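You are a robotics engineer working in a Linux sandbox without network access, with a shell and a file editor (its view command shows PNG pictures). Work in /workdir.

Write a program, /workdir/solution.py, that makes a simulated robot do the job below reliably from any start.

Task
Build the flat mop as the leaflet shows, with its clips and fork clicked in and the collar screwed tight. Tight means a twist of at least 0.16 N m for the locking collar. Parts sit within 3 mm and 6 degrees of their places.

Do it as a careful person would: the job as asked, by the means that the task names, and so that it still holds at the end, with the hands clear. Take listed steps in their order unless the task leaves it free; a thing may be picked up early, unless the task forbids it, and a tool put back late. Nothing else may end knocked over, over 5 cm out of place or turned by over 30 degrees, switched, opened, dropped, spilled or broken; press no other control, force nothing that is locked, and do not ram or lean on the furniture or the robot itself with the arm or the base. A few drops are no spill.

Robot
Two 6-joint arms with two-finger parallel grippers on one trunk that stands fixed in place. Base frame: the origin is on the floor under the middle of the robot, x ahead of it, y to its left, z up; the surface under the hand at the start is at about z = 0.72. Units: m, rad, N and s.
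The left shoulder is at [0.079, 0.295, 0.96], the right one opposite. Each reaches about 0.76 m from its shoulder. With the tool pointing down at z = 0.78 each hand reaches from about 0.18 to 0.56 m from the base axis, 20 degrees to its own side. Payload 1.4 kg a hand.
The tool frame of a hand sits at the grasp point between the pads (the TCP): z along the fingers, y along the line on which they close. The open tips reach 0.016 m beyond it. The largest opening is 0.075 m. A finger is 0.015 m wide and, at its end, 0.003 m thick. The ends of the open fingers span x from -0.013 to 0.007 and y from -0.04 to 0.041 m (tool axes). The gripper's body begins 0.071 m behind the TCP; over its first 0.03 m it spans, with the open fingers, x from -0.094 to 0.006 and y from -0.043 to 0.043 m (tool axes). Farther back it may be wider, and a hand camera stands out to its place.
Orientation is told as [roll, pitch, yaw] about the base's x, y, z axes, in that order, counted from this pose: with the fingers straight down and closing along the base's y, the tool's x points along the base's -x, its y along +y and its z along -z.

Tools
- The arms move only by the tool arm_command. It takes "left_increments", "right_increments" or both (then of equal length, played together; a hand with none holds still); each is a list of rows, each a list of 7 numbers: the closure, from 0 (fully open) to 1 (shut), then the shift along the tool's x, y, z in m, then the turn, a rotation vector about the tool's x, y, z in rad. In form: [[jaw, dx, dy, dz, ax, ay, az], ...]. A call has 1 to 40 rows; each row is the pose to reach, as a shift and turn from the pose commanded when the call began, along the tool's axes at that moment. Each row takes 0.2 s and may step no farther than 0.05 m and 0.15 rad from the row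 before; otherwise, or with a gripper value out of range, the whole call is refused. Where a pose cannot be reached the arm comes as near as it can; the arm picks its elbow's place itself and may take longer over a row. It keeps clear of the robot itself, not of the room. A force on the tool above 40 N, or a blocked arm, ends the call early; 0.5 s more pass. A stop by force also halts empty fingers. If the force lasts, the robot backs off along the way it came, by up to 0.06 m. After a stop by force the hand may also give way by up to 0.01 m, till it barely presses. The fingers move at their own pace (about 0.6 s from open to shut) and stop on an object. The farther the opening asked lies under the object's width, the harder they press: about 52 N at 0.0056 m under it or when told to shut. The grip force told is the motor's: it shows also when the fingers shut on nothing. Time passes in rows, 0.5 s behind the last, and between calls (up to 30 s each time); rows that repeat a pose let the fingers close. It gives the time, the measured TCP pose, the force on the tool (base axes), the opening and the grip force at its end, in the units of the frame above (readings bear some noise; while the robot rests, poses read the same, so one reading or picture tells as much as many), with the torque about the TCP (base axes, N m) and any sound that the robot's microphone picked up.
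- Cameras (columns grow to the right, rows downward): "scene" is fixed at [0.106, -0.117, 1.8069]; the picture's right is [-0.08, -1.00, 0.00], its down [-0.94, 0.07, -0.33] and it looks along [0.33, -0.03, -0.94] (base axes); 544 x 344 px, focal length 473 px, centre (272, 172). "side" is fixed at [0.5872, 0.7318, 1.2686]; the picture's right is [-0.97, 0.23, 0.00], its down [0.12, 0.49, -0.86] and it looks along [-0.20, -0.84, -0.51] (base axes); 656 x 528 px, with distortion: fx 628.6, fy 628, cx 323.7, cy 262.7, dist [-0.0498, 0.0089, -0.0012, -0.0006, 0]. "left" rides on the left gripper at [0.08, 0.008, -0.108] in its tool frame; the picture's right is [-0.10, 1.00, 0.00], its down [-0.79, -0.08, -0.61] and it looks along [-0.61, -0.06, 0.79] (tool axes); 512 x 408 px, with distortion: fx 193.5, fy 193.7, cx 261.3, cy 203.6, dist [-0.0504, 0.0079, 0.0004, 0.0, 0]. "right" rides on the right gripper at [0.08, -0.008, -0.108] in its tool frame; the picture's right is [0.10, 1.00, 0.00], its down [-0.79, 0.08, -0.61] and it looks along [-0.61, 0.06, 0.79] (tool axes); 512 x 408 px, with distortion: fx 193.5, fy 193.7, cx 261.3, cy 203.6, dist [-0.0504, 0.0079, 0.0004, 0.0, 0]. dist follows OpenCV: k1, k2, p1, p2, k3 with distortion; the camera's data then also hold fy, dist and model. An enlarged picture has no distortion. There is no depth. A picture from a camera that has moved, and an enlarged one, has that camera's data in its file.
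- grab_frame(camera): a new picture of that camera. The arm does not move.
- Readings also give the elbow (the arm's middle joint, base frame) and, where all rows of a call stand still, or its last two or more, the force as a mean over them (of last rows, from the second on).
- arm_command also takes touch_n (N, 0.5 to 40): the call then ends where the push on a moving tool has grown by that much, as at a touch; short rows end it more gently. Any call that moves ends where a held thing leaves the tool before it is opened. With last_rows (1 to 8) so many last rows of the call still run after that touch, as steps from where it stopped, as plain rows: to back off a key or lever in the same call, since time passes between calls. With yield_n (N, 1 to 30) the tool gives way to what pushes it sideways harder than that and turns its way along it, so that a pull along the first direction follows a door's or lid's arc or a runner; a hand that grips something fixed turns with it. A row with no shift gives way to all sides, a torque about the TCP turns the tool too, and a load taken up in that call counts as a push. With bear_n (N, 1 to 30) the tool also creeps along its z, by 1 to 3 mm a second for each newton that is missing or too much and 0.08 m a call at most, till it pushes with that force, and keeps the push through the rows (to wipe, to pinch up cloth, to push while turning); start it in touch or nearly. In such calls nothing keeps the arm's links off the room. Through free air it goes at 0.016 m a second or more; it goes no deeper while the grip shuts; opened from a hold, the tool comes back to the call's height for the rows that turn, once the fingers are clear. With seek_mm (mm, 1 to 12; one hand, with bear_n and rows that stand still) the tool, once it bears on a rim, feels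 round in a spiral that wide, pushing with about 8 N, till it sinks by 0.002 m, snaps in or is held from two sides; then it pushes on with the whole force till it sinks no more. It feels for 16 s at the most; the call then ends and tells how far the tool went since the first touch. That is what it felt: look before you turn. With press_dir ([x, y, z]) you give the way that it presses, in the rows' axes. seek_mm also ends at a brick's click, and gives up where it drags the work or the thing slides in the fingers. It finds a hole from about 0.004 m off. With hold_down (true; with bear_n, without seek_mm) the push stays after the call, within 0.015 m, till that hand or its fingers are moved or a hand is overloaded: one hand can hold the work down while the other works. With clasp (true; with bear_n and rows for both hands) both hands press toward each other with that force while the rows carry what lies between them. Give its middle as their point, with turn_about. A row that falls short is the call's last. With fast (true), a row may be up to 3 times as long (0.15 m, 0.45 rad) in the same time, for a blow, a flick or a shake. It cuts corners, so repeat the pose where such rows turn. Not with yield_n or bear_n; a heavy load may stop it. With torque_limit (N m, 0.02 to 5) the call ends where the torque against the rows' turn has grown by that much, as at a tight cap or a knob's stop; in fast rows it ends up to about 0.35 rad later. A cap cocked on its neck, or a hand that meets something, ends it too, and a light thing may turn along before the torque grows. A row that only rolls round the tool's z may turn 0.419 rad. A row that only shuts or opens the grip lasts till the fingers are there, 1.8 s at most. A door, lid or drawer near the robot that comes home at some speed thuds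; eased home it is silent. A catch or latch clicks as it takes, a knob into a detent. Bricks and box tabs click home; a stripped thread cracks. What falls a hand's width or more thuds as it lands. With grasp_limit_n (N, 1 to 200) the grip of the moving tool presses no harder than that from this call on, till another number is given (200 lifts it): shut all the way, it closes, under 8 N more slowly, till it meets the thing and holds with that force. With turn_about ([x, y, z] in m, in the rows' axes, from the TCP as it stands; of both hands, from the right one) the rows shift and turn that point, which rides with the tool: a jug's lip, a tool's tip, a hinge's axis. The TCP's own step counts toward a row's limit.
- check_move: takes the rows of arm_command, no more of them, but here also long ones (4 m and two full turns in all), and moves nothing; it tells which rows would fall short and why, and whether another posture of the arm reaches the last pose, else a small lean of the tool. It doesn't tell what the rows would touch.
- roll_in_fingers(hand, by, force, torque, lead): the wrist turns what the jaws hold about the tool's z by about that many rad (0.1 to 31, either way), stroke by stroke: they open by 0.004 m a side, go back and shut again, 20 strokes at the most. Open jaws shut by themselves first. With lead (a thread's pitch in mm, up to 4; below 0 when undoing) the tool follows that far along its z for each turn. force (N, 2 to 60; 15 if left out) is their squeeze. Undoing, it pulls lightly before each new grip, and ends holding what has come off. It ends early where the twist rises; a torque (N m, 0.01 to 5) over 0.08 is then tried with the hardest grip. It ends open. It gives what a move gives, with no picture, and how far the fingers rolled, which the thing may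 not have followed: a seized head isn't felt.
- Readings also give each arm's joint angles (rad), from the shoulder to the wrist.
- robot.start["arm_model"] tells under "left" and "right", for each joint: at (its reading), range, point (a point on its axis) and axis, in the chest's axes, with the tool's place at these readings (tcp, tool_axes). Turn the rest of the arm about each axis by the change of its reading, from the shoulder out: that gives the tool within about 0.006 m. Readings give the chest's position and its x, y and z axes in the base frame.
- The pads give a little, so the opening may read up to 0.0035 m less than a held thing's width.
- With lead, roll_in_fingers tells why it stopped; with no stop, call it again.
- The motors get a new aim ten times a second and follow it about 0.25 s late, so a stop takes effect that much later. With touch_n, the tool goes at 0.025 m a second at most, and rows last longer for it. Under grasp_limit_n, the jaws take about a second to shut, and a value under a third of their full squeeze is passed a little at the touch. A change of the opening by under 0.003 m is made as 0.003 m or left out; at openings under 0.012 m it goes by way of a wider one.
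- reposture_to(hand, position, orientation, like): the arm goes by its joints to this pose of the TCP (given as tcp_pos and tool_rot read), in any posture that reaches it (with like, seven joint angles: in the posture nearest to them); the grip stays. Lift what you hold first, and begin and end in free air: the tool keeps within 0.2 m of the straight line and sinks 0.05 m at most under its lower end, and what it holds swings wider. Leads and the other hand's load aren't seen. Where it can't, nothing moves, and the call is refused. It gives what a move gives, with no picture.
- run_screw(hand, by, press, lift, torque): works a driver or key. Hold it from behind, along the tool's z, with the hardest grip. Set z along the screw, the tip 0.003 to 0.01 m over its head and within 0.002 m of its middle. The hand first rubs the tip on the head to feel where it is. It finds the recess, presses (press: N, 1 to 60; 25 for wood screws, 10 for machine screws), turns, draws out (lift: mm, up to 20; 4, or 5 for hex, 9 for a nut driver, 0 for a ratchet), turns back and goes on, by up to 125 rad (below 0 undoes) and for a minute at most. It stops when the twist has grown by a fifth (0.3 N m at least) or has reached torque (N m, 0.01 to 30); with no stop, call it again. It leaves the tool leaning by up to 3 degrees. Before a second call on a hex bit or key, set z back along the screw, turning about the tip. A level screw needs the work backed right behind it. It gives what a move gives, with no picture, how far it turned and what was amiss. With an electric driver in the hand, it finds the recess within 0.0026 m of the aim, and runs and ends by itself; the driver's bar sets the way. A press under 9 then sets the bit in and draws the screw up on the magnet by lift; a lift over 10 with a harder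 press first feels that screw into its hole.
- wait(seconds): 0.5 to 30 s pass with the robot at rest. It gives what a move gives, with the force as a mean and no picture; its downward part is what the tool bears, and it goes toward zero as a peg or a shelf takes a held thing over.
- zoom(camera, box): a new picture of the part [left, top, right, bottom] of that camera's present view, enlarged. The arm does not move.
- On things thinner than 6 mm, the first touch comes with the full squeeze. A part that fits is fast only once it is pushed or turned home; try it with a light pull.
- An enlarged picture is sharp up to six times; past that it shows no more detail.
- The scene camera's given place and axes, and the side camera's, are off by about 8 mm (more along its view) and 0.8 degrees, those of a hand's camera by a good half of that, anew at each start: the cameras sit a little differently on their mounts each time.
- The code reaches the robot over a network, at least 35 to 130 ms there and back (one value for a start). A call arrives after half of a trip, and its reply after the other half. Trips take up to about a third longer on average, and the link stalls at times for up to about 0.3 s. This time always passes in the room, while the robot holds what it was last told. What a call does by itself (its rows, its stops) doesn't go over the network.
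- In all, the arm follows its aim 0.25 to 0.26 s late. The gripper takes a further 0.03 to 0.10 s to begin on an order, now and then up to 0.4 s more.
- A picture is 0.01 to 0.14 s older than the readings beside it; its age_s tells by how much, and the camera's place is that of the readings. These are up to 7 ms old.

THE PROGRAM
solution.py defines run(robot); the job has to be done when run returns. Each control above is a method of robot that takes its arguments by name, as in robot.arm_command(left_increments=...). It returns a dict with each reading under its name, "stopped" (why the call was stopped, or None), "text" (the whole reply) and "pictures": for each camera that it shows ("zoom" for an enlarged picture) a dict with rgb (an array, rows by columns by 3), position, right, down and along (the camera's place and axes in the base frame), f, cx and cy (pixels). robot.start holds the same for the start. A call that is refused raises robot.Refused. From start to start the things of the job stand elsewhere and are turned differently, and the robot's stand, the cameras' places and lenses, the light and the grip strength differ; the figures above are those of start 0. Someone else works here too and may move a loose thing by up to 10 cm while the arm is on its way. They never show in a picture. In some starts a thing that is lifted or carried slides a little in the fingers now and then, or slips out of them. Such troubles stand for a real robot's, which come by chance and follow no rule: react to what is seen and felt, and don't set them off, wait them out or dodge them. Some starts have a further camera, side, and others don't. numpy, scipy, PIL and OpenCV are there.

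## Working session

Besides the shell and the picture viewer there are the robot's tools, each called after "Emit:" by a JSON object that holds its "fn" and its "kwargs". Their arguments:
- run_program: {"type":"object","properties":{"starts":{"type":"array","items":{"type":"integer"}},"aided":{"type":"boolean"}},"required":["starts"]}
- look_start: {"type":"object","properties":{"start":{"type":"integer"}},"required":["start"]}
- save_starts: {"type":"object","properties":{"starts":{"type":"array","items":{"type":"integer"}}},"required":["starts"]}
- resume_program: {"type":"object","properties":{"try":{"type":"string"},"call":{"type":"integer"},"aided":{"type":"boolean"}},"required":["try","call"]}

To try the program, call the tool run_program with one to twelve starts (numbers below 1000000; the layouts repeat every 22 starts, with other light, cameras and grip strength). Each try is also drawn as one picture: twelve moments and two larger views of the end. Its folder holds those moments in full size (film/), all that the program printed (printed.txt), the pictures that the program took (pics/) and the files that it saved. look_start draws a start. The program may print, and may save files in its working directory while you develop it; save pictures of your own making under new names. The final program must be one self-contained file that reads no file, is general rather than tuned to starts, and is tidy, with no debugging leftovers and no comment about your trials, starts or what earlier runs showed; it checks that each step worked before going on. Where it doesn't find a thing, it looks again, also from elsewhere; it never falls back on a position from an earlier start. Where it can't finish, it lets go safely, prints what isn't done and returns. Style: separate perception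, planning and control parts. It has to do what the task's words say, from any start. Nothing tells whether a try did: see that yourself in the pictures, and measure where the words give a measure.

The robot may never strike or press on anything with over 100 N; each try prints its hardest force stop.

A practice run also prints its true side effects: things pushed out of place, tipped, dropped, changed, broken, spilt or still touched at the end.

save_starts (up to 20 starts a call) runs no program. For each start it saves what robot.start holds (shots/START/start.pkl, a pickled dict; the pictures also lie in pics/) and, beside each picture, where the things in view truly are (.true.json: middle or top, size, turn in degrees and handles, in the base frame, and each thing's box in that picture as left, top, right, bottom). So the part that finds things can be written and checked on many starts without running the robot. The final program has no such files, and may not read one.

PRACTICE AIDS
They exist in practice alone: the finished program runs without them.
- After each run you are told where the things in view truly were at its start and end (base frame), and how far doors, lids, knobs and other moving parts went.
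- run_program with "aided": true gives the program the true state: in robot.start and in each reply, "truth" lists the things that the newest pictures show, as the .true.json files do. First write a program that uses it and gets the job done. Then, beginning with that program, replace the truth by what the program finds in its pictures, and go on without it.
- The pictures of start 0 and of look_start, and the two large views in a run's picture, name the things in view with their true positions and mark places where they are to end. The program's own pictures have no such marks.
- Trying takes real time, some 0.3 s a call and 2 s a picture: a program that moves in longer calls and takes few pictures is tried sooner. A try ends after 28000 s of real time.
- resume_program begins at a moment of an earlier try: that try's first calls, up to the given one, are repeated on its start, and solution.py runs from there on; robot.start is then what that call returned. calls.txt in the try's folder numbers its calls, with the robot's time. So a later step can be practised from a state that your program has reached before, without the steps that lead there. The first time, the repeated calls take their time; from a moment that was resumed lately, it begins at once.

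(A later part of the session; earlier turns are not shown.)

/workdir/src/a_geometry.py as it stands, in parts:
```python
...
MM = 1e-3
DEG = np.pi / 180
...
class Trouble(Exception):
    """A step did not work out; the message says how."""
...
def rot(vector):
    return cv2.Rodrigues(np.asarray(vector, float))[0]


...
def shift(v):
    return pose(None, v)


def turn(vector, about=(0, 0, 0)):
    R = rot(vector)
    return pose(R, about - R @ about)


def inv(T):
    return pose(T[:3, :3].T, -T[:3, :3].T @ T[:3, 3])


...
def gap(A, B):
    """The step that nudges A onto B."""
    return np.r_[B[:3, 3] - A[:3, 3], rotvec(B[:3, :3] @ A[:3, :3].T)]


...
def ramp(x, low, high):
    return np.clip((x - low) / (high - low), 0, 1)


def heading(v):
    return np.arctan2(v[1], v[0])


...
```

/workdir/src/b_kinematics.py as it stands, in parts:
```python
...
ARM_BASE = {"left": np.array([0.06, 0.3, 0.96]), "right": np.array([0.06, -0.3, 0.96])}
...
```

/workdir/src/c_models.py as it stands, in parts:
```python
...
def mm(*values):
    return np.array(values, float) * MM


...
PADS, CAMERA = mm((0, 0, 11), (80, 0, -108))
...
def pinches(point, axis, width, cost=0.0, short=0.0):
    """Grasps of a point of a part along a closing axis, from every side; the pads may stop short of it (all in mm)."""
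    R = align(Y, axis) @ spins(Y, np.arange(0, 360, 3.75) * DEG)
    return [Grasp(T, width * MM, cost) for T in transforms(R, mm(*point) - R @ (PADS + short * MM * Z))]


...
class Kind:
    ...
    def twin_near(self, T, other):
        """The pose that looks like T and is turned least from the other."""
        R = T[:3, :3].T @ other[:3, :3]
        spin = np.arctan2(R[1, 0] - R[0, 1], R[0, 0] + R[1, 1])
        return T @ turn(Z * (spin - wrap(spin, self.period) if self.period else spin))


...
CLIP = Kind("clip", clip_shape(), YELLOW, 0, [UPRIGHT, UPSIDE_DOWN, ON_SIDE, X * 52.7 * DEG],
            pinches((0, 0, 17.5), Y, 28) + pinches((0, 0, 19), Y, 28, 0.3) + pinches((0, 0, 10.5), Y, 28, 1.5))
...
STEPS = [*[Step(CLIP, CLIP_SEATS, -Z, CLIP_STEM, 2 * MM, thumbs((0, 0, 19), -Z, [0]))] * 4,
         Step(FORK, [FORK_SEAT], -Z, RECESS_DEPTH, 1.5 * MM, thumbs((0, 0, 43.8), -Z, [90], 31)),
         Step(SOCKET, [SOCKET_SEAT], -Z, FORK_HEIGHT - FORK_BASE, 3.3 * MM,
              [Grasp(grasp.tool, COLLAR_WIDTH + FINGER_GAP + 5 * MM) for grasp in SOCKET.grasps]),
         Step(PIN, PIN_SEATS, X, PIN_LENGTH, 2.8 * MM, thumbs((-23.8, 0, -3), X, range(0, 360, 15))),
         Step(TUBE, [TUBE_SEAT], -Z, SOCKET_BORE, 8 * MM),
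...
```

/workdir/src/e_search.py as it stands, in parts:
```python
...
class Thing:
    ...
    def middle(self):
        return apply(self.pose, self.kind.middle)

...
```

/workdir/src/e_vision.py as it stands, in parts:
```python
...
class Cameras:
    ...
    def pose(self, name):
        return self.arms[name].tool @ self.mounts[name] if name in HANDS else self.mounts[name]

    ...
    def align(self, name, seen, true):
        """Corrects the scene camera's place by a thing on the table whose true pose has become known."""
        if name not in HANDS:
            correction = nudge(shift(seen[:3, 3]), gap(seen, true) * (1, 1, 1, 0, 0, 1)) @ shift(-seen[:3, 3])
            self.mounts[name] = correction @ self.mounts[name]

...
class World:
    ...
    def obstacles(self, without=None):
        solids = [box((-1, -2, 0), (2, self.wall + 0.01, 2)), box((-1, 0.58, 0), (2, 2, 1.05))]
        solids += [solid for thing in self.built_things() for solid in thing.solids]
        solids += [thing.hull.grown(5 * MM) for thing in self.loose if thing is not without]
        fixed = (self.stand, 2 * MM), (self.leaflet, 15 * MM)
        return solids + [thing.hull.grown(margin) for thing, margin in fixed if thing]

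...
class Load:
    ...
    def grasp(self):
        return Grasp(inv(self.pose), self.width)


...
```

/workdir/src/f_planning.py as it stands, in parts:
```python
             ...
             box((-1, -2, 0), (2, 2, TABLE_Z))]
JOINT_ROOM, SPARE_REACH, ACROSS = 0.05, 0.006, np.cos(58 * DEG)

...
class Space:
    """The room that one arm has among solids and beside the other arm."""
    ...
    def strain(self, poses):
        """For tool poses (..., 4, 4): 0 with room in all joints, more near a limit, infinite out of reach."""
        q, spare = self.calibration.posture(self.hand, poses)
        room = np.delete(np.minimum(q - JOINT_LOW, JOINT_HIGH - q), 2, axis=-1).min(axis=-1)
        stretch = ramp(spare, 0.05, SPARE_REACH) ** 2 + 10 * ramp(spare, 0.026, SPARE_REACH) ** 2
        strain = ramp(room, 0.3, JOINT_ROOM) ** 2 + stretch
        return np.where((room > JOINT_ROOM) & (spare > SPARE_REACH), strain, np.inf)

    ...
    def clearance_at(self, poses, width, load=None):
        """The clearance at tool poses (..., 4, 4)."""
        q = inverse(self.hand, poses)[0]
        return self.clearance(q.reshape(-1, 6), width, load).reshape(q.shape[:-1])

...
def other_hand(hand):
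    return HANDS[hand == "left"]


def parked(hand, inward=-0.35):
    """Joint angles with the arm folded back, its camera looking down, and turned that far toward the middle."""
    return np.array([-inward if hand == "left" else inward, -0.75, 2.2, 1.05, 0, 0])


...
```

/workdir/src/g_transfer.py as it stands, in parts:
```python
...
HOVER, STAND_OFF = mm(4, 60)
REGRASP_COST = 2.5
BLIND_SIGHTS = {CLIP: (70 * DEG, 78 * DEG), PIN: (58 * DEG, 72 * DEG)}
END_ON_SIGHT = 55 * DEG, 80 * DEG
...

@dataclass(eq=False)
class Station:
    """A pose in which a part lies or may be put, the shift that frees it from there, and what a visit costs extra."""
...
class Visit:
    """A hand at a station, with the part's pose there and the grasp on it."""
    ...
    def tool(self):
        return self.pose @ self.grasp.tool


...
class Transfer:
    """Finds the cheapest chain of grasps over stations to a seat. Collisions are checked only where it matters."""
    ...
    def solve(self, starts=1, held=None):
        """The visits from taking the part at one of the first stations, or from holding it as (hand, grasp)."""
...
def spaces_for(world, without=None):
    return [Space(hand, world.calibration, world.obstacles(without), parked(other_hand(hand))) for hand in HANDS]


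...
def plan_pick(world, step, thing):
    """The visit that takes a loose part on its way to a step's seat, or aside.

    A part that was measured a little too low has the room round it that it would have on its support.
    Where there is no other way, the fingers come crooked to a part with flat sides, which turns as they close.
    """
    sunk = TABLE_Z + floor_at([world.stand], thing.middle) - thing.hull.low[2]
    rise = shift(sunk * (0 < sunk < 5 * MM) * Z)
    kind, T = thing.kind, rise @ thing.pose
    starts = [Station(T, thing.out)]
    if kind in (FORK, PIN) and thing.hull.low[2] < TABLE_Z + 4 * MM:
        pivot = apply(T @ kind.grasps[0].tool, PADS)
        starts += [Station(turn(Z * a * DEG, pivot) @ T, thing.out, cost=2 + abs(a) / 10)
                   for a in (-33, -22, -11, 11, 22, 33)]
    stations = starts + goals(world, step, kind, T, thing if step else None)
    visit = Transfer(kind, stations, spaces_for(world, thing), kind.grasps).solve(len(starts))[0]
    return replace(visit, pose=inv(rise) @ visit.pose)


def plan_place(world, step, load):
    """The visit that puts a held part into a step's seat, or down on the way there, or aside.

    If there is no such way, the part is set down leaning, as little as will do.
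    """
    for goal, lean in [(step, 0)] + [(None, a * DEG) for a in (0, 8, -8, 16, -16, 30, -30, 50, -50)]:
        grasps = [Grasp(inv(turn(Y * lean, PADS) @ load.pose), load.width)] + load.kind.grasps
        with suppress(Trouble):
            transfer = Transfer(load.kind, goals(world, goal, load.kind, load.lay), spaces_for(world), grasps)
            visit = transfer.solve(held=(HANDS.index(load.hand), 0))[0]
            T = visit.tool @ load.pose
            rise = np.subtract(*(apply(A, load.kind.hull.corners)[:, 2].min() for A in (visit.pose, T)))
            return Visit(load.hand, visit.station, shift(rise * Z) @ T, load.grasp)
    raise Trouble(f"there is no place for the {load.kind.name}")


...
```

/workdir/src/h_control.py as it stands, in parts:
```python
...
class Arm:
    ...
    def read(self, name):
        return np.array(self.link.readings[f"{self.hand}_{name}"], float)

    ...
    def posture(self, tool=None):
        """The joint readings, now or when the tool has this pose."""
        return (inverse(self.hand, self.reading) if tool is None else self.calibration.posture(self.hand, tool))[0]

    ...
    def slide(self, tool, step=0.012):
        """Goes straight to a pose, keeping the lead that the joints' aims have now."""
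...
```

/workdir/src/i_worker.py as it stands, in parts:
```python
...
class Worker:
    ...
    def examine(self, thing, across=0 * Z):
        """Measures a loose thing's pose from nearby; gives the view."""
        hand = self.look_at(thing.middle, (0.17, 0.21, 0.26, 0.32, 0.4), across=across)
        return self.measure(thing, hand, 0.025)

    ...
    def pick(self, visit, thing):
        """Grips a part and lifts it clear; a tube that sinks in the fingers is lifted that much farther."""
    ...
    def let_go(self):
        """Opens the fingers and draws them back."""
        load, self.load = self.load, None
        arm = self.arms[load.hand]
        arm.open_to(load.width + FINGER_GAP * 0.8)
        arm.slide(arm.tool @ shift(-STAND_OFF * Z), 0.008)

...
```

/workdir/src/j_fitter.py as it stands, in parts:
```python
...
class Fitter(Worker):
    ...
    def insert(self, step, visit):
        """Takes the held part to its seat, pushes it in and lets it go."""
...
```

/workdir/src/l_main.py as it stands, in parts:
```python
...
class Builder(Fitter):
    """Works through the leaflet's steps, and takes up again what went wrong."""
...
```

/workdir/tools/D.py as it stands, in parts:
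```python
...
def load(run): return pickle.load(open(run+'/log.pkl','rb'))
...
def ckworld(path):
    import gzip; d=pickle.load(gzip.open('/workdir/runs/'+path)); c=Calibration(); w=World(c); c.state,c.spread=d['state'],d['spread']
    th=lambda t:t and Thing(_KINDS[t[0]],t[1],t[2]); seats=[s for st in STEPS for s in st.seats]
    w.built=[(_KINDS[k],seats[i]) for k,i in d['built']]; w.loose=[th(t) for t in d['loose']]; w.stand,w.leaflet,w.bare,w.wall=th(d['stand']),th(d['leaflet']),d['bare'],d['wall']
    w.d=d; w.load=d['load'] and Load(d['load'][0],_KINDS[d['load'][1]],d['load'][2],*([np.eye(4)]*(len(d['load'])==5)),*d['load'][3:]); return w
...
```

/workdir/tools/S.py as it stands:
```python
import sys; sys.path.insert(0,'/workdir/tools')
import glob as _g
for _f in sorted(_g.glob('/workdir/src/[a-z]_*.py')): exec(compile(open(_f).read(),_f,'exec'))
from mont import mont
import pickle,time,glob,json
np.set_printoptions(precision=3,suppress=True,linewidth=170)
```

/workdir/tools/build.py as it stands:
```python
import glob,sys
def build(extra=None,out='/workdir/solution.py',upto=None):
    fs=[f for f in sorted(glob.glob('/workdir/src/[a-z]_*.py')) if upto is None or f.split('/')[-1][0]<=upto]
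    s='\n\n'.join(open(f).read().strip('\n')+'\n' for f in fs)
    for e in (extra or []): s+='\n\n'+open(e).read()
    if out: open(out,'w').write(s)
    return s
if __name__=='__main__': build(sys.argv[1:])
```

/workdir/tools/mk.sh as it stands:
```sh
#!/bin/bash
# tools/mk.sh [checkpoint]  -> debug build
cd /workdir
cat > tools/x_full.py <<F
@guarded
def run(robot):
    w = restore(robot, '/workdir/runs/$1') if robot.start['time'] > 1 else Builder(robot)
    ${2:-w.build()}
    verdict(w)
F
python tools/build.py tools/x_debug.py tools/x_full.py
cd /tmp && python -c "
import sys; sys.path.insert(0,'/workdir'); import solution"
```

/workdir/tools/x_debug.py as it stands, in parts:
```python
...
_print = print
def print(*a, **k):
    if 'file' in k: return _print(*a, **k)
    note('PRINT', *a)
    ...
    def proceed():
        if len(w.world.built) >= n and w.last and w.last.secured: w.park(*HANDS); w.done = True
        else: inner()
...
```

```bash
cd /workdir && cat tools/x_debug.py | head -120; grep -n "def turn\|def ramp" -A5 src/a_geometry.py
```

```text
import pickle, time, os, sys, traceback, json
np.set_printoptions(precision=2, suppress=True, linewidth=200)
_LOG = open('log.txt', 'w'); _N = [0]; _W = [None]; _TRUTH = {}; _FITS = []
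def note(*a):
    print('[%d %.0fs]' % (_N[0], time.process_time()), *[('%.3f' % x if isinstance(x, float) else x) for x in a], file=_LOG, flush=True)
_call = Link.call
def _logged(self, name, **kw):
    _N[0] += 1
    r = _call(self, name, **kw)
    for t in r.get('truth', []):
        if 'size' in t: _TRUTH.setdefault(t['name'], []).append((_N[0], t))
    if name != 'zoom':
        h = 'left' if 'left_increments' in kw else 'right'
        opts = {k: v for k, v in kw.items() if 'increments' not in k}
        txt = r['text']; lines = [l for l in txt.split('\n') if 'out of reach' in l or not l.startswith(('left', 'right', 'time', 'chest', 'head', 'stops so'))]
        rows = kw.get(h + '_increments', [])
        if opts or r['stopped'] or len(rows) == 1 or lines:
            note('  cmd', h, len(rows), {k: (np.round(v, 2) if isinstance(v, list) else v) for k, v in opts.items()}, 'F', np.array(r[h + '_wrist_force']), 'T', np.array(r[h + '_torque']), 'w %.1f' % (r[h + '_gripper_width'] * 1000), '|', ' / '.join(lines)[:400])
    return r
Link.call = _logged
KN={'mop plate':PLATE,'cloth clip':CLIP,'swivel fork':FORK,'handle socket':SOCKET,'pivot pin':PIN,'handle tube':TUBE,'locking collar':COLLAR,'handle stand':STAND}
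def _truth(kind, middle):
    name = [n for n, k in KN.items() if k is kind]
    ts = _TRUTH.get(name[0], []) if name else []
    if not ts: return ''
    ts = [t for n, t in ts if n >= ts[-1][0] - (8 if kind is CLIP else 0)]
    t = min(ts[::-1], key=lambda t: np.linalg.norm(t['centre'] - middle))
    return 'err %s true %s yaw %s tilt %s' % (((middle - t['centre']) * 1000).round(1), t['centre'], t['yaw'], t['tilt'])
def _save(view, shape, T, txt, blockers=()):
    im = ((np.clip(view.image, 0, 255) / 255) ** 0.65 * 255).astype(np.uint8)
    e = visible_edges(shape, T, view, blockers)
    for p, w in zip(e.uv, e.weight): cv2.circle(im, (int(round(p[0])), int(round(p[1]))), 1, (0, 255, 0) if w == 1 else (255, 0, 255), -1)
    cv2.putText(im, txt, (4, 22), 0, 0.7, (255, 255, 0), 2)
    cv2.imwrite('fit_%03d_%s.jpg' % (_N[0], txt.split()[0]), im[..., ::-1])
def _plain(x):
    if isinstance(x, View): return dict(_view=cv2.imencode('.png', x.rgb)[1], camera=x.camera, f=x.f, centre=x.centre, chroma=x.table_chroma, blockers=_plain(x.blockers))
    if isinstance(x, Solid): return dict(_solid=x.corners.astype(np.float32), planes=x.planes.astype(np.float32))
    if isinstance(x, (list, tuple)): return [_plain(y) for y in x]
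    return x
_vinit = View.__init__
def _vkeep(self, rgb, *a, **k): _vinit(self, rgb, *a, **k); self.rgb = rgb
View.__init__ = _vkeep
def _record(tag, **k):
    os.makedirs('rec', exist_ok=True); pickle.dump({n: _plain(v) for n, v in k.items()}, open('rec/%03d_%s.pkl' % (_N[0], tag), 'wb'))
_fit = fit_edges
def fit_edges(shape, T, views, *a, **k):
    f = _fit(shape, T, views, *a, **k); _FITS.append((f, shape, views)); del _FITS[:-40]; return f
def _wrap(name, last=False):
    inner = globals()[name]
    def outer(*a, **k):
        del _FITS[:]
        res = None
        try:
            res = inner(*a, **k); return res
        finally:
            if _FITS:
                f, shape, views = _FITS[-1] if last else max(_FITS, key=lambda x: x[0].score)
                if name == 'sight_load':
                    _record('load', view=a[0], tool=a[1], kind=a[2].kind.name, pose=a[2].pose, gripped=a[2].gripped, width=a[2].width, blockers=a[3], result=res and res.pose, truth=_truth(a[2].kind, apply(a[1] @ a[2].pose, a[2].kind.middle)))
                    if res is not None: f = min((x[0] for x in _FITS), key=lambda f: np.abs(inv(a[1]) @ f.pose @ shift(-PADS) @ a[2].gripped - res.pose).max())
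                if name == 'sight_thing':
                    _record('thing', view=views[0], kind=a[3].kind.name, pose=a[3].pose, result=f.pose, blockers=a[1].blockers(a[3]), truth=_truth(a[3].kind, apply(f.pose, a[3].kind.middle)))
                    if res is not None: f = min((x[0] for x in _FITS), key=lambda f: np.abs(f.pose - res[0]).max())
                txt = '%s %.2f %.2f n%d' % (name.split('_')[1], f.support, f.colour, f.count)
                _save(views[-1], shape, f.pose, txt)
                extra = ''
                if name == 'sight_thing': extra = a[3].kind.name + ' ' + _truth(a[3].kind, apply(f.pose, a[3].kind.middle)) + ' yaw %.1f' % np.degrees(heading(f.pose[:3, 0]))
                if name == 'sight_tube': extra = gap(a[1], f.pose)[3:] / DEG; _record('tube', view=a[0], foot=a[1], blockers=a[2])
                if name == 'fit_plate': extra = _truth(PLATE, apply(f.pose, PLATE.middle)) + ' yaw %.1f' % np.degrees(heading(f.pose[:3, 0]))
                if name == 'sight_load': extra = gap(a[1] @ shift(PADS), f.pose); extra = str(np.r_[extra[:3] @ a[1][:3, :3] * 1000, extra[3:] @ a[1][:3, :3] / DEG]) + ' ' + _truth(a[2].kind, apply(f.pose @ shift(-PADS) @ a[2].gripped, a[2].kind.middle))
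                note(' ', txt, extra)
    globals()[name] = outer
_wrap('sight_thing'); _wrap('sight_tube'); _wrap('fit_plate'); _wrap('sight_load'); _wrap('find_plate'); _wrap('fit_fingertips')
_first = Transfer.solve
def _first_logged(self, *a, **k):
    chain = _first(self, *a, **k); v = chain[0]
    note('plan', ','.join(u.hand[0] + '%d' % (np.degrees(np.arccos(-u.tool[2, 2].clip(-1, 1))) * np.sign(-u.tool[2, 0])) for u in chain), 'at', v.tool[:3, 3], 'crooked' * (v.station.cost > 0), 'spare %.0f' % (1000 * self.spaces[0].calibration.posture(v.hand, v.tool)[1]))
    return chain
Transfer.solve = _first_logged
Arm.push = property(lambda self: -self.read("wrist_force"))
_survey = Worker.survey
def _survey_logged(self, *a, **k):
    try: return _survey(self, *a, **k)
    finally:
        for t in self.world.loose + [self.world.stand, self.world.leaflet]:
            if t: note('  found', t.kind.name, t.score, t.middle, _truth(t.kind, t.middle))
        note('  wall', self.world.wall)
Worker.survey = _survey_logged
_KINDS = [PLATE, LEAFLET, STAND, CLIP, FORK, SOCKET, PIN, TUBE, COLLAR]
def checkpoint(w, tag):
    wd = w.world; th = lambda t: t and (_KINDS.index(t.kind), t.pose, t.score, t.out)
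    seats = [s for st in STEPS for s in st.seats]
    d = dict(n=_N[0], state=wd.calibration.state, spread=wd.calibration.spread, built=[(_KINDS.index(k), [i for i, s in enumerate(seats) if s is T][0]) for k, T in wd.built],
             loose=[th(t) for t in wd.loose], stand=th(wd.stand), leaflet=th(wd.leaflet), bare=wd.bare, wall=wd.wall, mounts=w.cameras.mounts, chromas=w.cameras.chromas,
             lenses={k: dict(v, rgb=np.zeros(v['rgb'].shape, bool)) for k, v in w.cameras.lenses.items()}, closure={h: a.closure for h, a in w.arms.items()}, aim={h: a.aim for h, a in w.arms.items()},
             load=w.load and (w.load.hand, _KINDS.index(w.load.kind), w.load.width, w.load.lay, w.load.pose, w.load.gripped), last=w.last and (STEPS.index(w.last.step), 0, 0, 0, w.link.latched, w.last.secured), latched=w.link.latched)
    import gzip; pickle.dump(d, gzip.open('ck_%03d.pkl' % _N[0], 'wb')); note('CHECKPOINT', tag)
def restore(robot, path):
    import gzip; d = pickle.load(gzip.open(path)); robot.start['pictures'] = d['lenses']; w = globals().get('Builder', Fitter)(robot); wd = w.world; _N[0] = d['n']
    th = lambda t: t and Thing(_KINDS[t[0]], *t[1:], *([0.06 * Z] * (len(t) == 3 and _KINDS[t[0]] is TUBE))); seats = [s for st in STEPS for s in st.seats]
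    wd.calibration.state, wd.calibration.spread = d['state'], d['spread']; wd.built = [(_KINDS[k], seats[i]) for k, i in d['built']]
    wd.loose = [th(t) for t in d['loose']]; wd.stand, wd.leaflet, wd.bare, wd.wall = th(d['stand']), th(d['leaflet']), d['bare'], d['wall']
    w.cameras.mounts, w.cameras.chromas = d['mounts'], d['chromas']
    for h, a in w.arms.items(): a.closure = d['closure'][h]; a.aim = d.get('aim', {}).get(h, a.aim)
    l = d['load']
    if l: w.load = Load(l[0], _KINDS[l[1]], l[2], *([np.eye(4)] * (len(l) == 5)), *l[3:])
    l = d.get('last')
    if l and wd.built: w.last = Fitting(STEPS[l[0]], wd.built[-1][1], l[5])
    w.link.latched = d.get('latched', True)
    w.awake = True
    return w
def guarded(f):
    def run(robot):
        try: f(robot)
        except Exception as e:
            note(traceback.format_exc()[-1500:]); _print('ended:', repr(e)[:150])
        note('END')
    return run

def _seated(view, step, T, fit, others):
59:def turn(vector, about=(0, 0, 0)):
60-    R = rot(vector)
61-    return pose(R, about - R @ about)
62-
63-
64-def inv(T):
--
90:def ramp(x, low, high):
91-    return np.clip((x - low) / (high - low), 0, 1)
92-
93-
94-def heading(v):
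95-    return np.arctan2(v[1], v[0])
```

```bash
cd /workdir && python - <<'E'
p='src/g_transfer.py'; s=open(p).read()
s=s.replace('''    Where there is no other way, the fingers come crooked to a part with flat sides, which turns as they close.
    """''','''    Where there is no other way, the fingers come crooked to a part with flat sides, which turns as they close,
    and the hand's tilt is chosen in finer steps for a part at the end of its reach.
    """''')
s=s.replace('''    visit = Transfer(kind, stations, spaces_for(world, thing), kind.grasps).solve(len(starts))[0]
    return replace(visit, pose=inv(rise) @ visit.pose)
''','''    far = all(np.hypot(*(thing.middle - base)[:2]) > FAR_OUT for base in ARM_BASE.values())
    for splits in (1, 4) if far else (1,):
        tilts = [turn(Y * k * PINCH_STEP / splits, PADS) for k in range(splits)]
        grasps = [replace(grasp, tool=grasp.tool @ tilt) for grasp in kind.grasps for tilt in tilts]
        with suppress(Trouble):
            visit = Transfer(kind, stations, spaces_for(world, thing), grasps).solve(len(starts))[0]
            return replace(visit, pose=inv(rise) @ visit.pose)
    raise Trouble(f"no hand can take the {kind.name}")
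''')
s=s.replace('REGRASP_COST = 2.5\n','REGRASP_COST, FAR_OUT = 2.5, 0.64\n')
open(p,'w').write(s)
p='src/c_models.py'; s=open(p).read()
s=s.replace('np.arange(0, 360, 3.75) * DEG)','np.arange(0, 2 * np.pi - 1e-6, PINCH_STEP))')
s=s.replace('''@dataclass
class Grasp:''','''PINCH_STEP = 3.75 * DEG


@dataclass
class Grasp:''')
open(p,'w').write(s)
E
cat > tools/x_far.py <<'E'
def _far_test(w):
    w.proceed()
    world = w.world
    clip = max((t for t in world.loose if t.kind is CLIP), key=lambda t: min(np.hypot(*(t.middle - b)[:2]) for b in ARM_BASE.values()))
    for mode in ('spare', 'tilt', 'spare'):
        w.examine(clip)
        base = ARM_BASE['left']; yaw = heading(clip.middle - base)
        T = CLIP.twin_near(shift((*clip.middle[:2], 0)) @ turn(Z * yaw) @ CLIP.rests[0], shift(clip.middle) @ turn(Z * yaw))
        T = shift((*clip.middle[:2], 0)) @ turn(Z * yaw) @ CLIP.rests[0]
        best = None
        for a in np.arange(40, 55.01, 0.1):
            R = align(Y, Y) @ rot(Y * (180 - a) * DEG); g = Grasp(pose(R, mm(0, 0, 19) - R @ PADS), 0.028)
            spare = world.calibration.posture('left', T @ g.tool)[1]
            best = g, a, spare
            if mode == 'spare' and spare > 0.003: break
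        g, a, spare = best
        clip.pose = T
        try:
            ok = w.pick(Visit('left', Station(T, 0.02 * Z), T, g), clip)
            _print(mode, 'tilt %.1f spare %.1f' % (a, spare * 1000), 'ok', ok, w.load and (gap(inv(g.tool), w.load.pose)[:3] * 1000).round(1), w.load and (gap(inv(g.tool), w.load.pose)[3:] / DEG).round(1))
            if ok:
                arm = w.arms['left']; tool = T @ inv(w.load.pose)
                arm.slide(shift(0.003 * Z) @ tool, 0.003); arm.slide(tool, 0.002); w.let_go(); world.loose.append(clip)
        except Trouble as e:
            _print(mode, 'tilt %.1f spare %.1f' % (a, spare * 1000), 'TROUBLE', e)
            if w.load: break
@guarded
def run(robot):
    _far_test(Builder(robot))
E
python tools/build.py tools/x_debug.py tools/x_far.py && cd /tmp && python -c "
import sys; sys.path.insert(0,'/workdir'); import solution; print(len(solution.CLIP.grasps))"; grep -n "_print" /workdir/tools/x_debug.py | head -3
```

```text
288
2:np.set_printoptions(precision=2, suppress=True, linewidth=200)
116:            note(traceback.format_exc()[-1500:]); _print('ended:', repr(e)[:150])
126:_print = print
```

Emit:
{"fn": "run_program", "kwargs": {"starts": [164,10,32,54], "aided": true}}

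```text
start 164: the program ran to its end; ended at 164 s after 110 calls; force stops 0; side effects: none; picture: runs/087_start164/film.png
truly, at the start (base frame, m): mop plate middle [0.434, -0.162, 0.729], turned 30.0 degrees; handle socket middle [0.457, -0.32, 0.759], turned 105.0 degrees; pivot pin middle [0.716, -0.194, 0.728], turned 158.0 degrees; handle tube middle [0.549, -0.399, 0.834], turned -110.0 degrees; cloth clip middle [0.499, 0.085, 0.73], turned -88.0 degrees; cloth clip middle [0.441, 0.045, 0.73], turned -83.0 degrees; cloth clip middle [0.621, -0.092, 0.73], turned 168.0 degrees; cloth clip middle [0.72, 0.083, 0.73], turned 35.0 degrees; swivel fork middle [0.356, 0.121, 0.736], turned 83.0 degrees; locking collar middle [0.31, -0.406, 0.733], turned 99.0 degrees; brown card box right back ear middle [0.422, 0.478, 0.721], turned to 0.0 degrees (shut 90.0, open 0.0); brown card box right side middle [0.422, 0.587, 0.721], turned to 0.0 degrees (shut 90.0, open 0.0); brown card box right lid wing middle [0.432, 0.371, 0.721], turned to 0.0 degrees (shut 90.0, open 0.0); brown card box back wall middle [0.533, 0.478, 0.721], turned to -0.0 degrees (shut 90.0, open 0.0); brown card box middle [0.533, 0.586, 0.721], turned 180.0 degrees; brown card box lid middle [0.533, 0.374, 0.721], turned to 0.0 degrees (shut 90.0, open 0.0)
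truly, at the end (base frame, m): mop plate middle [0.434, -0.162, 0.729], turned 30.0 degrees; handle socket middle [0.457, -0.32, 0.759], turned 105.0 degrees; pivot pin middle [0.716, -0.194, 0.728], turned 158.0 degrees; handle tube middle [0.549, -0.399, 0.834], turned -110.0 degrees; cloth clip middle [0.499, 0.085, 0.73], turned -88.0 degrees; cloth clip middle [0.441, 0.045, 0.73], turned -83.0 degrees; cloth clip middle [0.621, -0.092, 0.73], turned 168.0 degrees; cloth clip middle [0.722, 0.077, 0.73], turned 38.0 degrees; swivel fork middle [0.356, 0.121, 0.736], turned 83.0 degrees; locking collar middle [0.31, -0.406, 0.733], turned 99.0 degrees; brown card box lid flap middle [0.533, 0.275, 0.721], turned to 0.0 degrees (shut 90.0, open 0.0); brown card box left lid wing middle [0.634, 0.371, 0.721], turned to 0.0 degrees (shut 90.0, open 0.0); brown card box lid middle [0.533, 0.374, 0.721], turned to 0.0 degrees (shut 90.0, open 0.0); brown card box right lid wing middle [0.432, 0.371, 0.721], turned to 0.0 degrees (shut 90.0, open 0.0); brown card box left back ear middle [0.644, 0.478, 0.721], turned to 0.0 degrees (shut 90.0, open 0.0); brown card box back wall middle [0.533, 0.478, 0.721], turned to -0.0 degrees (shut 90.0, open 0.0)
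truly, parts that move: brown card box right back ear turns from 90 (shut) to 0 (open) degrees: 0 at the start, 0 to 0 on the way, 0 at the end; brown card box right side turns from 90 (shut) to 0 (open) degrees: 0 at the start, 0 to 0 on the way, 0 at the end; brown card box right lid wing turns from 90 (shut) to 0 (open) degrees: 0 at the start, 0 to 0 on the way, 0 at the end; brown card box back wall turns from 90 (shut) to 0 (open) degrees: -0 at the start, -0 to -0 on the way, -0 at the end; brown card box lid turns from 90 (shut) to 0 (open) degrees: 0 at the start, 0 to 0 on the way, 0 at the end; brown card box lid flap turns from 90 (shut) to 0 (open) degrees: 0 at the start, 0 to 0 on the way, 0 at the end; brown card box left lid wing turns from 90 (shut) to 0 (open) degrees: 0 at the start, 0 to 0 on the way, 0 at the end; brown card box left back ear turns from 90 (shut) to 0 (open) degrees: 0 at the start, 0 to 0 on the way, 0 at the end
spare tilt 52.0 spare 3.1 ok True [-4.3 -0.3  0.6] [ 0.3  1.6 -0.4]
tilt tilt 55.0 spare 14.4 ok True [0.9 0.  0.2] [-0.1  0.3  0.1]
spare tilt 52.9 spare 3.1 ok True [ 0.6 -0.4 -0.1] [ 0.1  0.3 -0.1]

start 10: the program ran to its end; ended at 183 s after 123 calls; force stops 0; side effects: none; picture: runs/087_start10/film.png
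truly, at the start (base frame, m): mop plate middle [0.434, -0.162, 0.729], turned 30.0 degrees; handle socket middle [0.457, -0.32, 0.759], turned 105.0 degrees; pivot pin middle [0.716, -0.194, 0.728], turned 158.0 degrees; handle tube middle [0.549, -0.399, 0.834], turned -110.0 degrees; cloth clip middle [0.499, 0.085, 0.73], turned -88.0 degrees; cloth clip middle [0.441, 0.045, 0.73], turned -83.0 degrees; cloth clip middle [0.621, -0.092, 0.73], turned 168.0 degrees; cloth clip middle [0.72, 0.083, 0.73], turned 35.0 degrees; swivel fork middle [0.356, 0.121, 0.736], turned 83.0 degrees; locking collar middle [0.31, -0.406, 0.733], turned 99.0 degrees; handle stand middle [0.549, -0.399, 0.745], turned -110.0 degrees; brown card box lid flap middle [0.533, 0.275, 0.721], turned to 0.0 degrees (shut 90.0, open 0.0); brown card box right lid wing middle [0.432, 0.371, 0.721], turned to 0.0 degrees (shut 90.0, open 0.0)
truly, at the end (base frame, m): mop plate middle [0.434, -0.162, 0.729], turned 30.0 degrees; handle socket middle [0.457, -0.32, 0.759], turned 105.0 degrees; pivot pin middle [0.716, -0.194, 0.728], turned 158.0 degrees; handle tube middle [0.549, -0.399, 0.834], turned -110.0 degrees; cloth clip middle [0.499, 0.085, 0.73], turned -88.0 degrees; cloth clip middle [0.441, 0.045, 0.73], turned -83.0 degrees; cloth clip middle [0.621, -0.092, 0.73], turned 168.0 degrees; cloth clip middle [0.721, 0.076, 0.73], turned 37.0 degrees; swivel fork middle [0.356, 0.121, 0.736], turned 83.0 degrees; locking collar middle [0.31, -0.406, 0.733], turned 99.0 degrees; brown card box lid flap middle [0.533, 0.275, 0.721], turned to 0.0 degrees (shut 90.0, open 0.0); brown card box left lid wing middle [0.634, 0.371, 0.721], turned to 0.0 degrees (shut 90.0,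 open 0.0); brown card box lid middle [0.533, 0.374, 0.721], turned to 0.0 degrees (shut 90.0, open 0.0); brown card box right lid wing middle [0.432, 0.371, 0.721], turned to 0.0 degrees (shut 90.0, open 0.0); brown card box left back ear middle [0.644, 0.478, 0.721], turned to 0.0 degrees (shut 90.0, open 0.0); brown card box back wall middle [0.533, 0.478, 0.721], turned to -0.0 degrees (shut 90.0, open 0.0)
truly, parts that move: brown card box lid flap turns from 90 (shut) to 0 (open) degrees: 0 at the start, 0 to 0 on the way, 0 at the end; brown card box right lid wing turns from 90 (shut) to 0 (open) degrees: 0 at the start, 0 to 0 on the way, 0 at the end; brown card box right back ear turns from 90 (shut) to 0 (open) degrees: 0 at the start, 0 to 0 on the way, 0 at the end; brown card box right side turns from 90 (shut) to 0 (open) degrees: 0 at the start, 0 to 0 on the way, 0 at the end; brown card box lid turns from 90 (shut) to 0 (open) degrees: 0 at the start, 0 to 0 on the way, 0 at the end; brown card box left lid wing turns from 90 (shut) to 0 (open) degrees: 0 at the start, 0 to 0 on the way, 0 at the end; brown card box back wall turns from 90 (shut) to 0 (open) degrees: -0 at the start, -0 to -0 on the way, -0 at the end; brown card box left back ear turns from 90 (shut) to 0 (open) degrees: 0 at the start, 0 to 0 on the way, 0 at the end
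spare tilt 52.3 spare 3.1 ok True [-1.9 -0.2 -2.5] [-0.2 -0.2  0.2]
tilt tilt 55.0 spare 12.7 ok True [-0.2 -0.1 -3.4] [-0.2  0.2  0.2]
spare tilt 52.3 spare 3.1 ok True [-2.4 -0.3 -4.9] [ 0.2  1.1 -0.3]

start 32: the program ran to its end; ended at 182 s after 120 calls; force stops 0; side effects: none; picture: runs/087_start32/film.png
truly, at the start (base frame, m): mop plate middle [0.434, -0.162, 0.729], turned 30.0 degrees; handle socket middle [0.457, -0.32, 0.759], turned 105.0 degrees; pivot pin middle [0.716, -0.194, 0.728], turned 158.0 degrees; handle tube middle [0.549, -0.399, 0.834], turned -110.0 degrees; cloth clip middle [0.499, 0.085, 0.73], turned -88.0 degrees; cloth clip middle [0.441, 0.045, 0.73], turned -83.0 degrees; cloth clip middle [0.621, -0.092, 0.73], turned 168.0 degrees; cloth clip middle [0.72, 0.083, 0.73], turned 35.0 degrees; swivel fork middle [0.356, 0.121, 0.736], turned 83.0 degrees; locking collar middle [0.31, -0.406, 0.733], turned 99.0 degrees; brown card box right back ear middle [0.422, 0.478, 0.721], turned to 0.0 degrees (shut 90.0, open 0.0); brown card box right side middle [0.422, 0.587, 0.721], turned to 0.0 degrees (shut 90.0, open 0.0); brown card box right lid wing middle [0.432, 0.371, 0.721], turned to 0.0 degrees (shut 90.0, open 0.0); brown card box back wall middle [0.533, 0.478, 0.721], turned to -0.0 degrees (shut 90.0, open 0.0); brown card box middle [0.533, 0.586, 0.721], turned 180.0 degrees; brown card box lid middle [0.533, 0.374, 0.721], turned to 0.0 degrees (shut 90.0, open 0.0)
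truly, at the end (base frame, m): mop plate middle [0.434, -0.162, 0.729], turned 30.0 degrees; handle socket middle [0.457, -0.32, 0.759], turned 105.0 degrees; pivot pin middle [0.716, -0.194, 0.728], turned 158.0 degrees; handle tube middle [0.549, -0.399, 0.834], turned -110.0 degrees; cloth clip middle [0.499, 0.085, 0.73], turned -88.0 degrees; cloth clip middle [0.441, 0.045, 0.73], turned -83.0 degrees; cloth clip middle [0.621, -0.092, 0.73], turned 168.0 degrees; cloth clip middle [0.732, 0.068, 0.73], turned 38.0 degrees; swivel fork middle [0.356, 0.121, 0.736], turned 83.0 degrees; locking collar middle [0.31, -0.406, 0.733], turned 99.0 degrees; brown card box lid flap middle [0.533, 0.275, 0.721], turned to 0.0 degrees (shut 90.0, open 0.0); brown card box left lid wing middle [0.634, 0.371, 0.721], turned to 0.0 degrees (shut 90.0, open 0.0); brown card box lid middle [0.533, 0.374, 0.721], turned to 0.0 degrees (shut 90.0, open 0.0); brown card box right lid wing middle [0.432, 0.371, 0.721], turned to 0.0 degrees (shut 90.0, open 0.0); brown card box left back ear middle [0.644, 0.478, 0.721], turned to 0.0 degrees (shut 90.0, open 0.0); handle stand middle [0.549, -0.399, 0.745], turned -110.0 degrees
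truly, parts that move: brown card box right back ear turns from 90 (shut) to 0 (open) degrees: 0 at the start, 0 to 0 on the way, 0 at the end; brown card box right side turns from 90 (shut) to 0 (open) degrees: 0 at the start, 0 to 0 on the way, 0 at the end; brown card box right lid wing turns from 90 (shut) to 0 (open) degrees: 0 at the start, 0 to 0 on the way, 0 at the end; brown card box back wall turns from 90 (shut) to 0 (open) degrees: -0 at the start, -0 to -0 on the way, -0 at the end; brown card box lid turns from 90 (shut) to 0 (open) degrees: 0 at the start, 0 to 0 on the way, 0 at the end; brown card box lid flap turns from 90 (shut) to 0 (open) degrees: 0 at the start, 0 to 0 on the way, 0 at the end; brown card box left lid wing turns from 90 (shut) to 0 (open) degrees: 0 at the start, 0 to 0 on the way, 0 at the end; brown card box left back ear turns from 90 (shut) to 0 (open) degrees: 0 at the start, 0 to 0 on the way, 0 at the end
spare tilt 52.6 spare 3.1 ok True [-0.1 -0.  -1.1] [ 0.   0.4 -0. ]
tilt tilt 55.0 spare 6.1 ok True [-0.1  0.3 -0.3] [-0.3  0.4  0.5]
spare tilt 55.0 spare -0.2 ok True [ 4.3 -0.1 -4.7] [ 0.1  2.2 -0.2]

start 54: the program ran to its end; ended at 169 s after 110 calls; force stops 0; side effects: none; picture: runs/087_start54/film.png
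truly, at the start (base frame, m): mop plate middle [0.434, -0.162, 0.729], turned 30.0 degrees; handle socket middle [0.457, -0.32, 0.759], turned 105.0 degrees; pivot pin middle [0.716, -0.194, 0.728], turned 158.0 degrees; handle tube middle [0.549, -0.399, 0.834], turned -110.0 degrees; cloth clip middle [0.499, 0.085, 0.73], turned -88.0 degrees; cloth clip middle [0.441, 0.045, 0.73], turned -83.0 degrees; cloth clip middle [0.621, -0.092, 0.73], turned 168.0 degrees; cloth clip middle [0.72, 0.083, 0.73], turned 35.0 degrees; swivel fork middle [0.356, 0.121, 0.736], turned 83.0 degrees; locking collar middle [0.31, -0.406, 0.733], turned 99.0 degrees; brown card box right back ear middle [0.422, 0.478, 0.721], turned to 0.0 degrees (shut 90.0, open 0.0); brown card box right side middle [0.422, 0.587, 0.721], turned to 0.0 degrees (shut 90.0, open 0.0); brown card box right lid wing middle [0.432, 0.371, 0.721], turned to 0.0 degrees (shut 90.0, open 0.0); brown card box back wall middle [0.533, 0.478, 0.721], turned to -0.0 degrees (shut 90.0, open 0.0); brown card box middle [0.533, 0.586, 0.721], turned 180.0 degrees; brown card box lid middle [0.533, 0.374, 0.721], turned to 0.0 degrees (shut 90.0, open 0.0)
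truly, at the end (base frame, m): mop plate middle [0.434, -0.162, 0.729], turned 30.0 degrees; handle socket middle [0.457, -0.32, 0.759], turned 105.0 degrees; pivot pin middle [0.716, -0.194, 0.728], turned 158.0 degrees; handle tube middle [0.549, -0.399, 0.834], turned -110.0 degrees; cloth clip middle [0.499, 0.085, 0.73], turned -88.0 degrees; cloth clip middle [0.441, 0.045, 0.73], turned -83.0 degrees; cloth clip middle [0.621, -0.092, 0.73], turned 168.0 degrees; cloth clip middle [0.736, 0.068, 0.73], turned 38.0 degrees; swivel fork middle [0.356, 0.121, 0.736], turned 83.0 degrees; locking collar middle [0.31, -0.406, 0.733], turned 99.0 degrees; brown card box lid flap middle [0.533, 0.275, 0.721], turned to 0.0 degrees (shut 90.0, open 0.0); brown card box left lid wing middle [0.634, 0.371, 0.721], turned to 0.0 degrees (shut 90.0, open 0.0); brown card box lid middle [0.533, 0.374, 0.721], turned to 0.0 degrees (shut 90.0, open 0.0); brown card box right lid wing middle [0.432, 0.371, 0.721], turned to 0.0 degrees (shut 90.0, open 0.0); brown card box left back ear middle [0.644, 0.478, 0.721], turned to 0.0 degrees (shut 90.0, open 0.0); handle stand middle [0.549, -0.399, 0.745], turned -110.0 degrees
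truly, parts that move: brown card box right back ear turns from 90 (shut) to 0 (open) degrees: 0 at the start, 0 to 0 on the way, 0 at the end; brown card box right side turns from 90 (shut) to 0 (open) degrees: 0 at the start, 0 to 0 on the way, 0 at the end; brown card box right lid wing turns from 90 (shut) to 0 (open) degrees: 0 at the start, 0 to 0 on the way, 0 at the end; brown card box back wall turns from 90 (shut) to 0 (open) degrees: -0 at the start, -0 to -0 on the way, -0 at the end; brown card box lid turns from 90 (shut) to 0 (open) degrees: 0 at the start, 0 to 0 on the way, 0 at the end; brown card box lid flap turns from 90 (shut) to 0 (open) degrees: 0 at the start, 0 to 0 on the way, 0 at the end; brown card box left lid wing turns from 90 (shut) to 0 (open) degrees: 0 at the start, 0 to 0 on the way, 0 at the end; brown card box left back ear turns from 90 (shut) to 0 (open) degrees: 0 at the start, 0 to 0 on the way, 0 at the end
spare tilt 52.7 spare 3.1 ok True [-4.2 -0.3 -2.2] [ 0.3  0.4 -0.4]
tilt tilt 55.0 spare 7.2 ok True [-0.3  0.1  0.4] [-0.2 -0.   0.3]
spare tilt 55.0 spare 0.3 ok True [-1.3  0.   0.1] [ 0.1  0.1 -0.1]
```

```bash
cd /workdir && python - <<'E'
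p='src/g_transfer.py'; s=open(p).read()
a=s.index('    far = all('); b=s.index('def plan_place')
s=s[:a]+'''    far = all(np.hypot(*(thing.middle - base)[:2]) > FAR_OUT for base in ARM_BASE.values())
    tilts = [turn(Y * share * PINCH_STEP, PADS) for share in np.arange(0, 1, 0.25 if far else 1)]
    grasps = [replace(grasp, tool=grasp.tool @ tilt) for grasp in kind.grasps for tilt in tilts]
    visit = Transfer(kind, stations, spaces_for(world, thing), grasps).solve(len(starts))[0]
    return replace(visit, pose=inv(rise) @ visit.pose)


'''+s[b:]
s=s.replace('''    Where there is no other way, the fingers come crooked to a part with flat sides, which turns as they close,
    and the hand's tilt is chosen in finer steps for a part at the end of its reach.
''','''    Where there is no other way, the fingers come crooked to a part with flat sides, which turns as they close.
    At the end of the arms' reach, where each degree counts, the hand's tilt is chosen in finer steps.
''').replace('2.5, 0.64','2.5, 0.665')
open(p,'w').write(s)
p='src/f_planning.py'; s=open(p).read()
s=s.replace('JOINT_ROOM, SPARE_REACH, ACROSS = 0.05, 0.006, np.cos(58 * DEG)','JOINT_ROOM, SPARE_REACH, ACROSS = 0.05, 1.5 * MM, np.cos(58 * DEG)')
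s=s.replace('stretch = ramp(spare, 0.05, SPARE_REACH) ** 2 + 10 * ramp(spare, 0.026, SPARE_REACH) ** 2','stretch = ramp(spare, 0.05, 0.006) ** 2 + 10 * ramp(spare, 0.026, 0.006) ** 2 + 5 * ramp(spare, 0.006, 0)')
open(p,'w').write(s)
E
tools/mk.sh; cat > /tmp/tfar.py <<'E'
from D import *
import S, sys, time
S.note=lambda *a:None
cnt=[0]; _c=Transfer.check
def chk(self,*a): cnt[0]+=1; return _c(self,*a)
Transfer.check=chk
runs=[d for d in sorted(glob.glob('/workdir/runs/0[5-8]*')) if int(d.split('start')[1])%22 in (10,4,12,11,2,14) and len(glob.glob(d+'/ck_*.pkl'))>6]
for d in runs[int(sys.argv[1])::2]:
    seen=set()
    for f in sorted(glob.glob(d+'/ck_*.pkl'))[::-1]:
        w=ckworld(f[14:])
        if w.load or len(w.built)>=len(STEPS): continue
        step=STEPS[len(w.built)]
        for t in w.loose:
            r=min(np.hypot(*(t.middle-b)[:2]) for b in ARM_BASE.values())
            if t.kind is step.kind and r>0.655 and t.kind.name not in seen:
                seen.add(t.kind.name); row=[]
                for far in (9,0.6):
                    S.FAR_OUT=far; cnt[0]=0; t0=time.time()
                    try:
                        v=plan_pick(w,step,t); sp=Space(v.hand,w.calibration,w.obstacles(t),parked(other_hand(v.hand)))
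                        row.append('tilt %.1f spare %4.1f clear %4.1f c%.1f'%(np.degrees(np.arccos(-v.tool[2,2])),w.calibration.posture(v.hand,v.tool)[1]*1000,sp.clearance_at(v.tool,v.grasp.width)*1000,v.station.cost))
                    except Trouble: row.append('NONE')
                    row[-1]+=' n%d %.1fs'%(cnt[0],time.time()-t0)
                print(f[14:-4],t.kind.name,'%.3f'%r,' | '.join(row),flush=True)
E
(tools/py /tmp/tfar.py 0 & tools/py /tmp/tfar.py 1; wait) 2>&1 | sort | tail -60
```

```text
052_start32/ck_452 pin 0.660 tilt 41.1 spare 15.2 clear  2.3 c0.0 n32 2.1s | tilt 42.1 spare 18.2 clear  2.1 c0.0 n45 3.9s
054_start36/ck_173 clip 0.678 tilt 52.6 spare 28.7 clear  6.3 c0.0 n37 2.0s | tilt 51.6 spare 25.9 clear  8.7 c0.0 n134 6.0s
060_start46/ck_252 fork 0.688 tilt 53.0 spare  9.9 clear  4.4 c0.0 n13 0.8s | tilt 53.9 spare 12.6 clear  1.6 c0.0 n25 1.6s
060_start48/ck_095 clip 0.683 tilt 48.8 spare 26.3 clear  9.8 c0.0 n116 5.1s | tilt 48.8 spare 26.3 clear  9.8 c0.0 n433 19.6s
061_start54/ck_081 clip 0.692 tilt 52.6 spare  6.0 clear  6.3 c0.0 n69 3.1s | tilt 54.5 spare 11.7 clear  2.4 c0.0 n301 12.9s
061_start54/ck_330 pin 0.658 tilt 41.0 spare 16.7 clear  2.4 c0.0 n32 1.8s | tilt 42.0 spare 19.6 clear  0.9 c0.0 n49 3.9s
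061_start55/ck_053 clip 0.678 tilt 52.7 spare 27.2 clear  6.0 c0.0 n52 2.5s | tilt 51.8 spare 24.3 clear  8.4 c0.0 n195 10.1s
061_start55/ck_309 fork 0.671 tilt 52.3 spare 12.3 clear  6.0 c0.0 n8 0.4s | tilt 53.2 spare 14.9 clear  3.5 c0.0 n44 2.4s
061_start56/ck_091 clip 0.689 tilt 52.6 spare 21.1 clear  6.2 c0.0 n109 5.1s | tilt 52.6 spare 21.1 clear  6.2 c0.0 n408 18.4s
061_start58/ck_190 clip 0.680 NONE n21 1.8s | NONE n80 7.2s
062_start68/ck_206 fork 0.690 tilt 53.2 spare  8.1 clear  3.9 c0.0 n13 0.4s | tilt 54.1 spare 10.8 clear  1.0 c0.0 n22 1.4s
062_start70/ck_082 clip 0.684 tilt 49.2 spare 25.0 clear  9.8 c0.0 n142 5.1s | NONE n478 17.2s
063_start76/ck_115 clip 0.689 tilt 52.6 spare  8.2 clear  6.3 c0.0 n64 2.7s | tilt 54.5 spare 13.9 clear  2.3 c0.0 n263 11.0s
063_start76/ck_370 pin 0.657 tilt 41.0 spare 17.3 clear  2.4 c0.0 n32 1.7s | tilt 41.9 spare 20.3 clear  1.7 c0.0 n44 3.2s
063_start77/ck_053 clip 0.682 tilt 52.3 spare 21.2 clear  6.9 c0.0 n54 2.6s | tilt 52.3 spare 21.2 clear  6.9 c0.0 n230 10.2s
063_start78/ck_167 clip 0.688 tilt 52.4 spare 18.2 clear  6.7 c0.0 n34 1.2s | tilt 53.4 spare 21.1 clear  5.7 c0.0 n131 4.6s
063_start80/ck_124 clip 0.679 tilt 52.6 spare 23.6 clear  6.3 c0.0 n52 1.7s | tilt 52.6 spare 23.6 clear  6.3 c0.0 n210 7.0s
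066_start92/ck_192 clip 0.683 tilt 48.9 spare 25.2 clear  9.8 c0.0 n60 3.0s | tilt 48.9 spare 25.2 clear  9.8 c0.0 n197 9.9s
069_start78/ck_140 clip 0.689 tilt 52.6 spare 20.4 clear  6.1 c0.0 n111 3.8s | tilt 53.6 spare 23.3 clear  4.9 c0.0 n419 15.4s
081_start124/ck_218 clip 0.678 tilt 52.6 spare 24.7 clear  6.2 c0.0 n36 1.8s | tilt 52.6 spare 24.7 clear  6.2 c0.0 n136 6.0s
```

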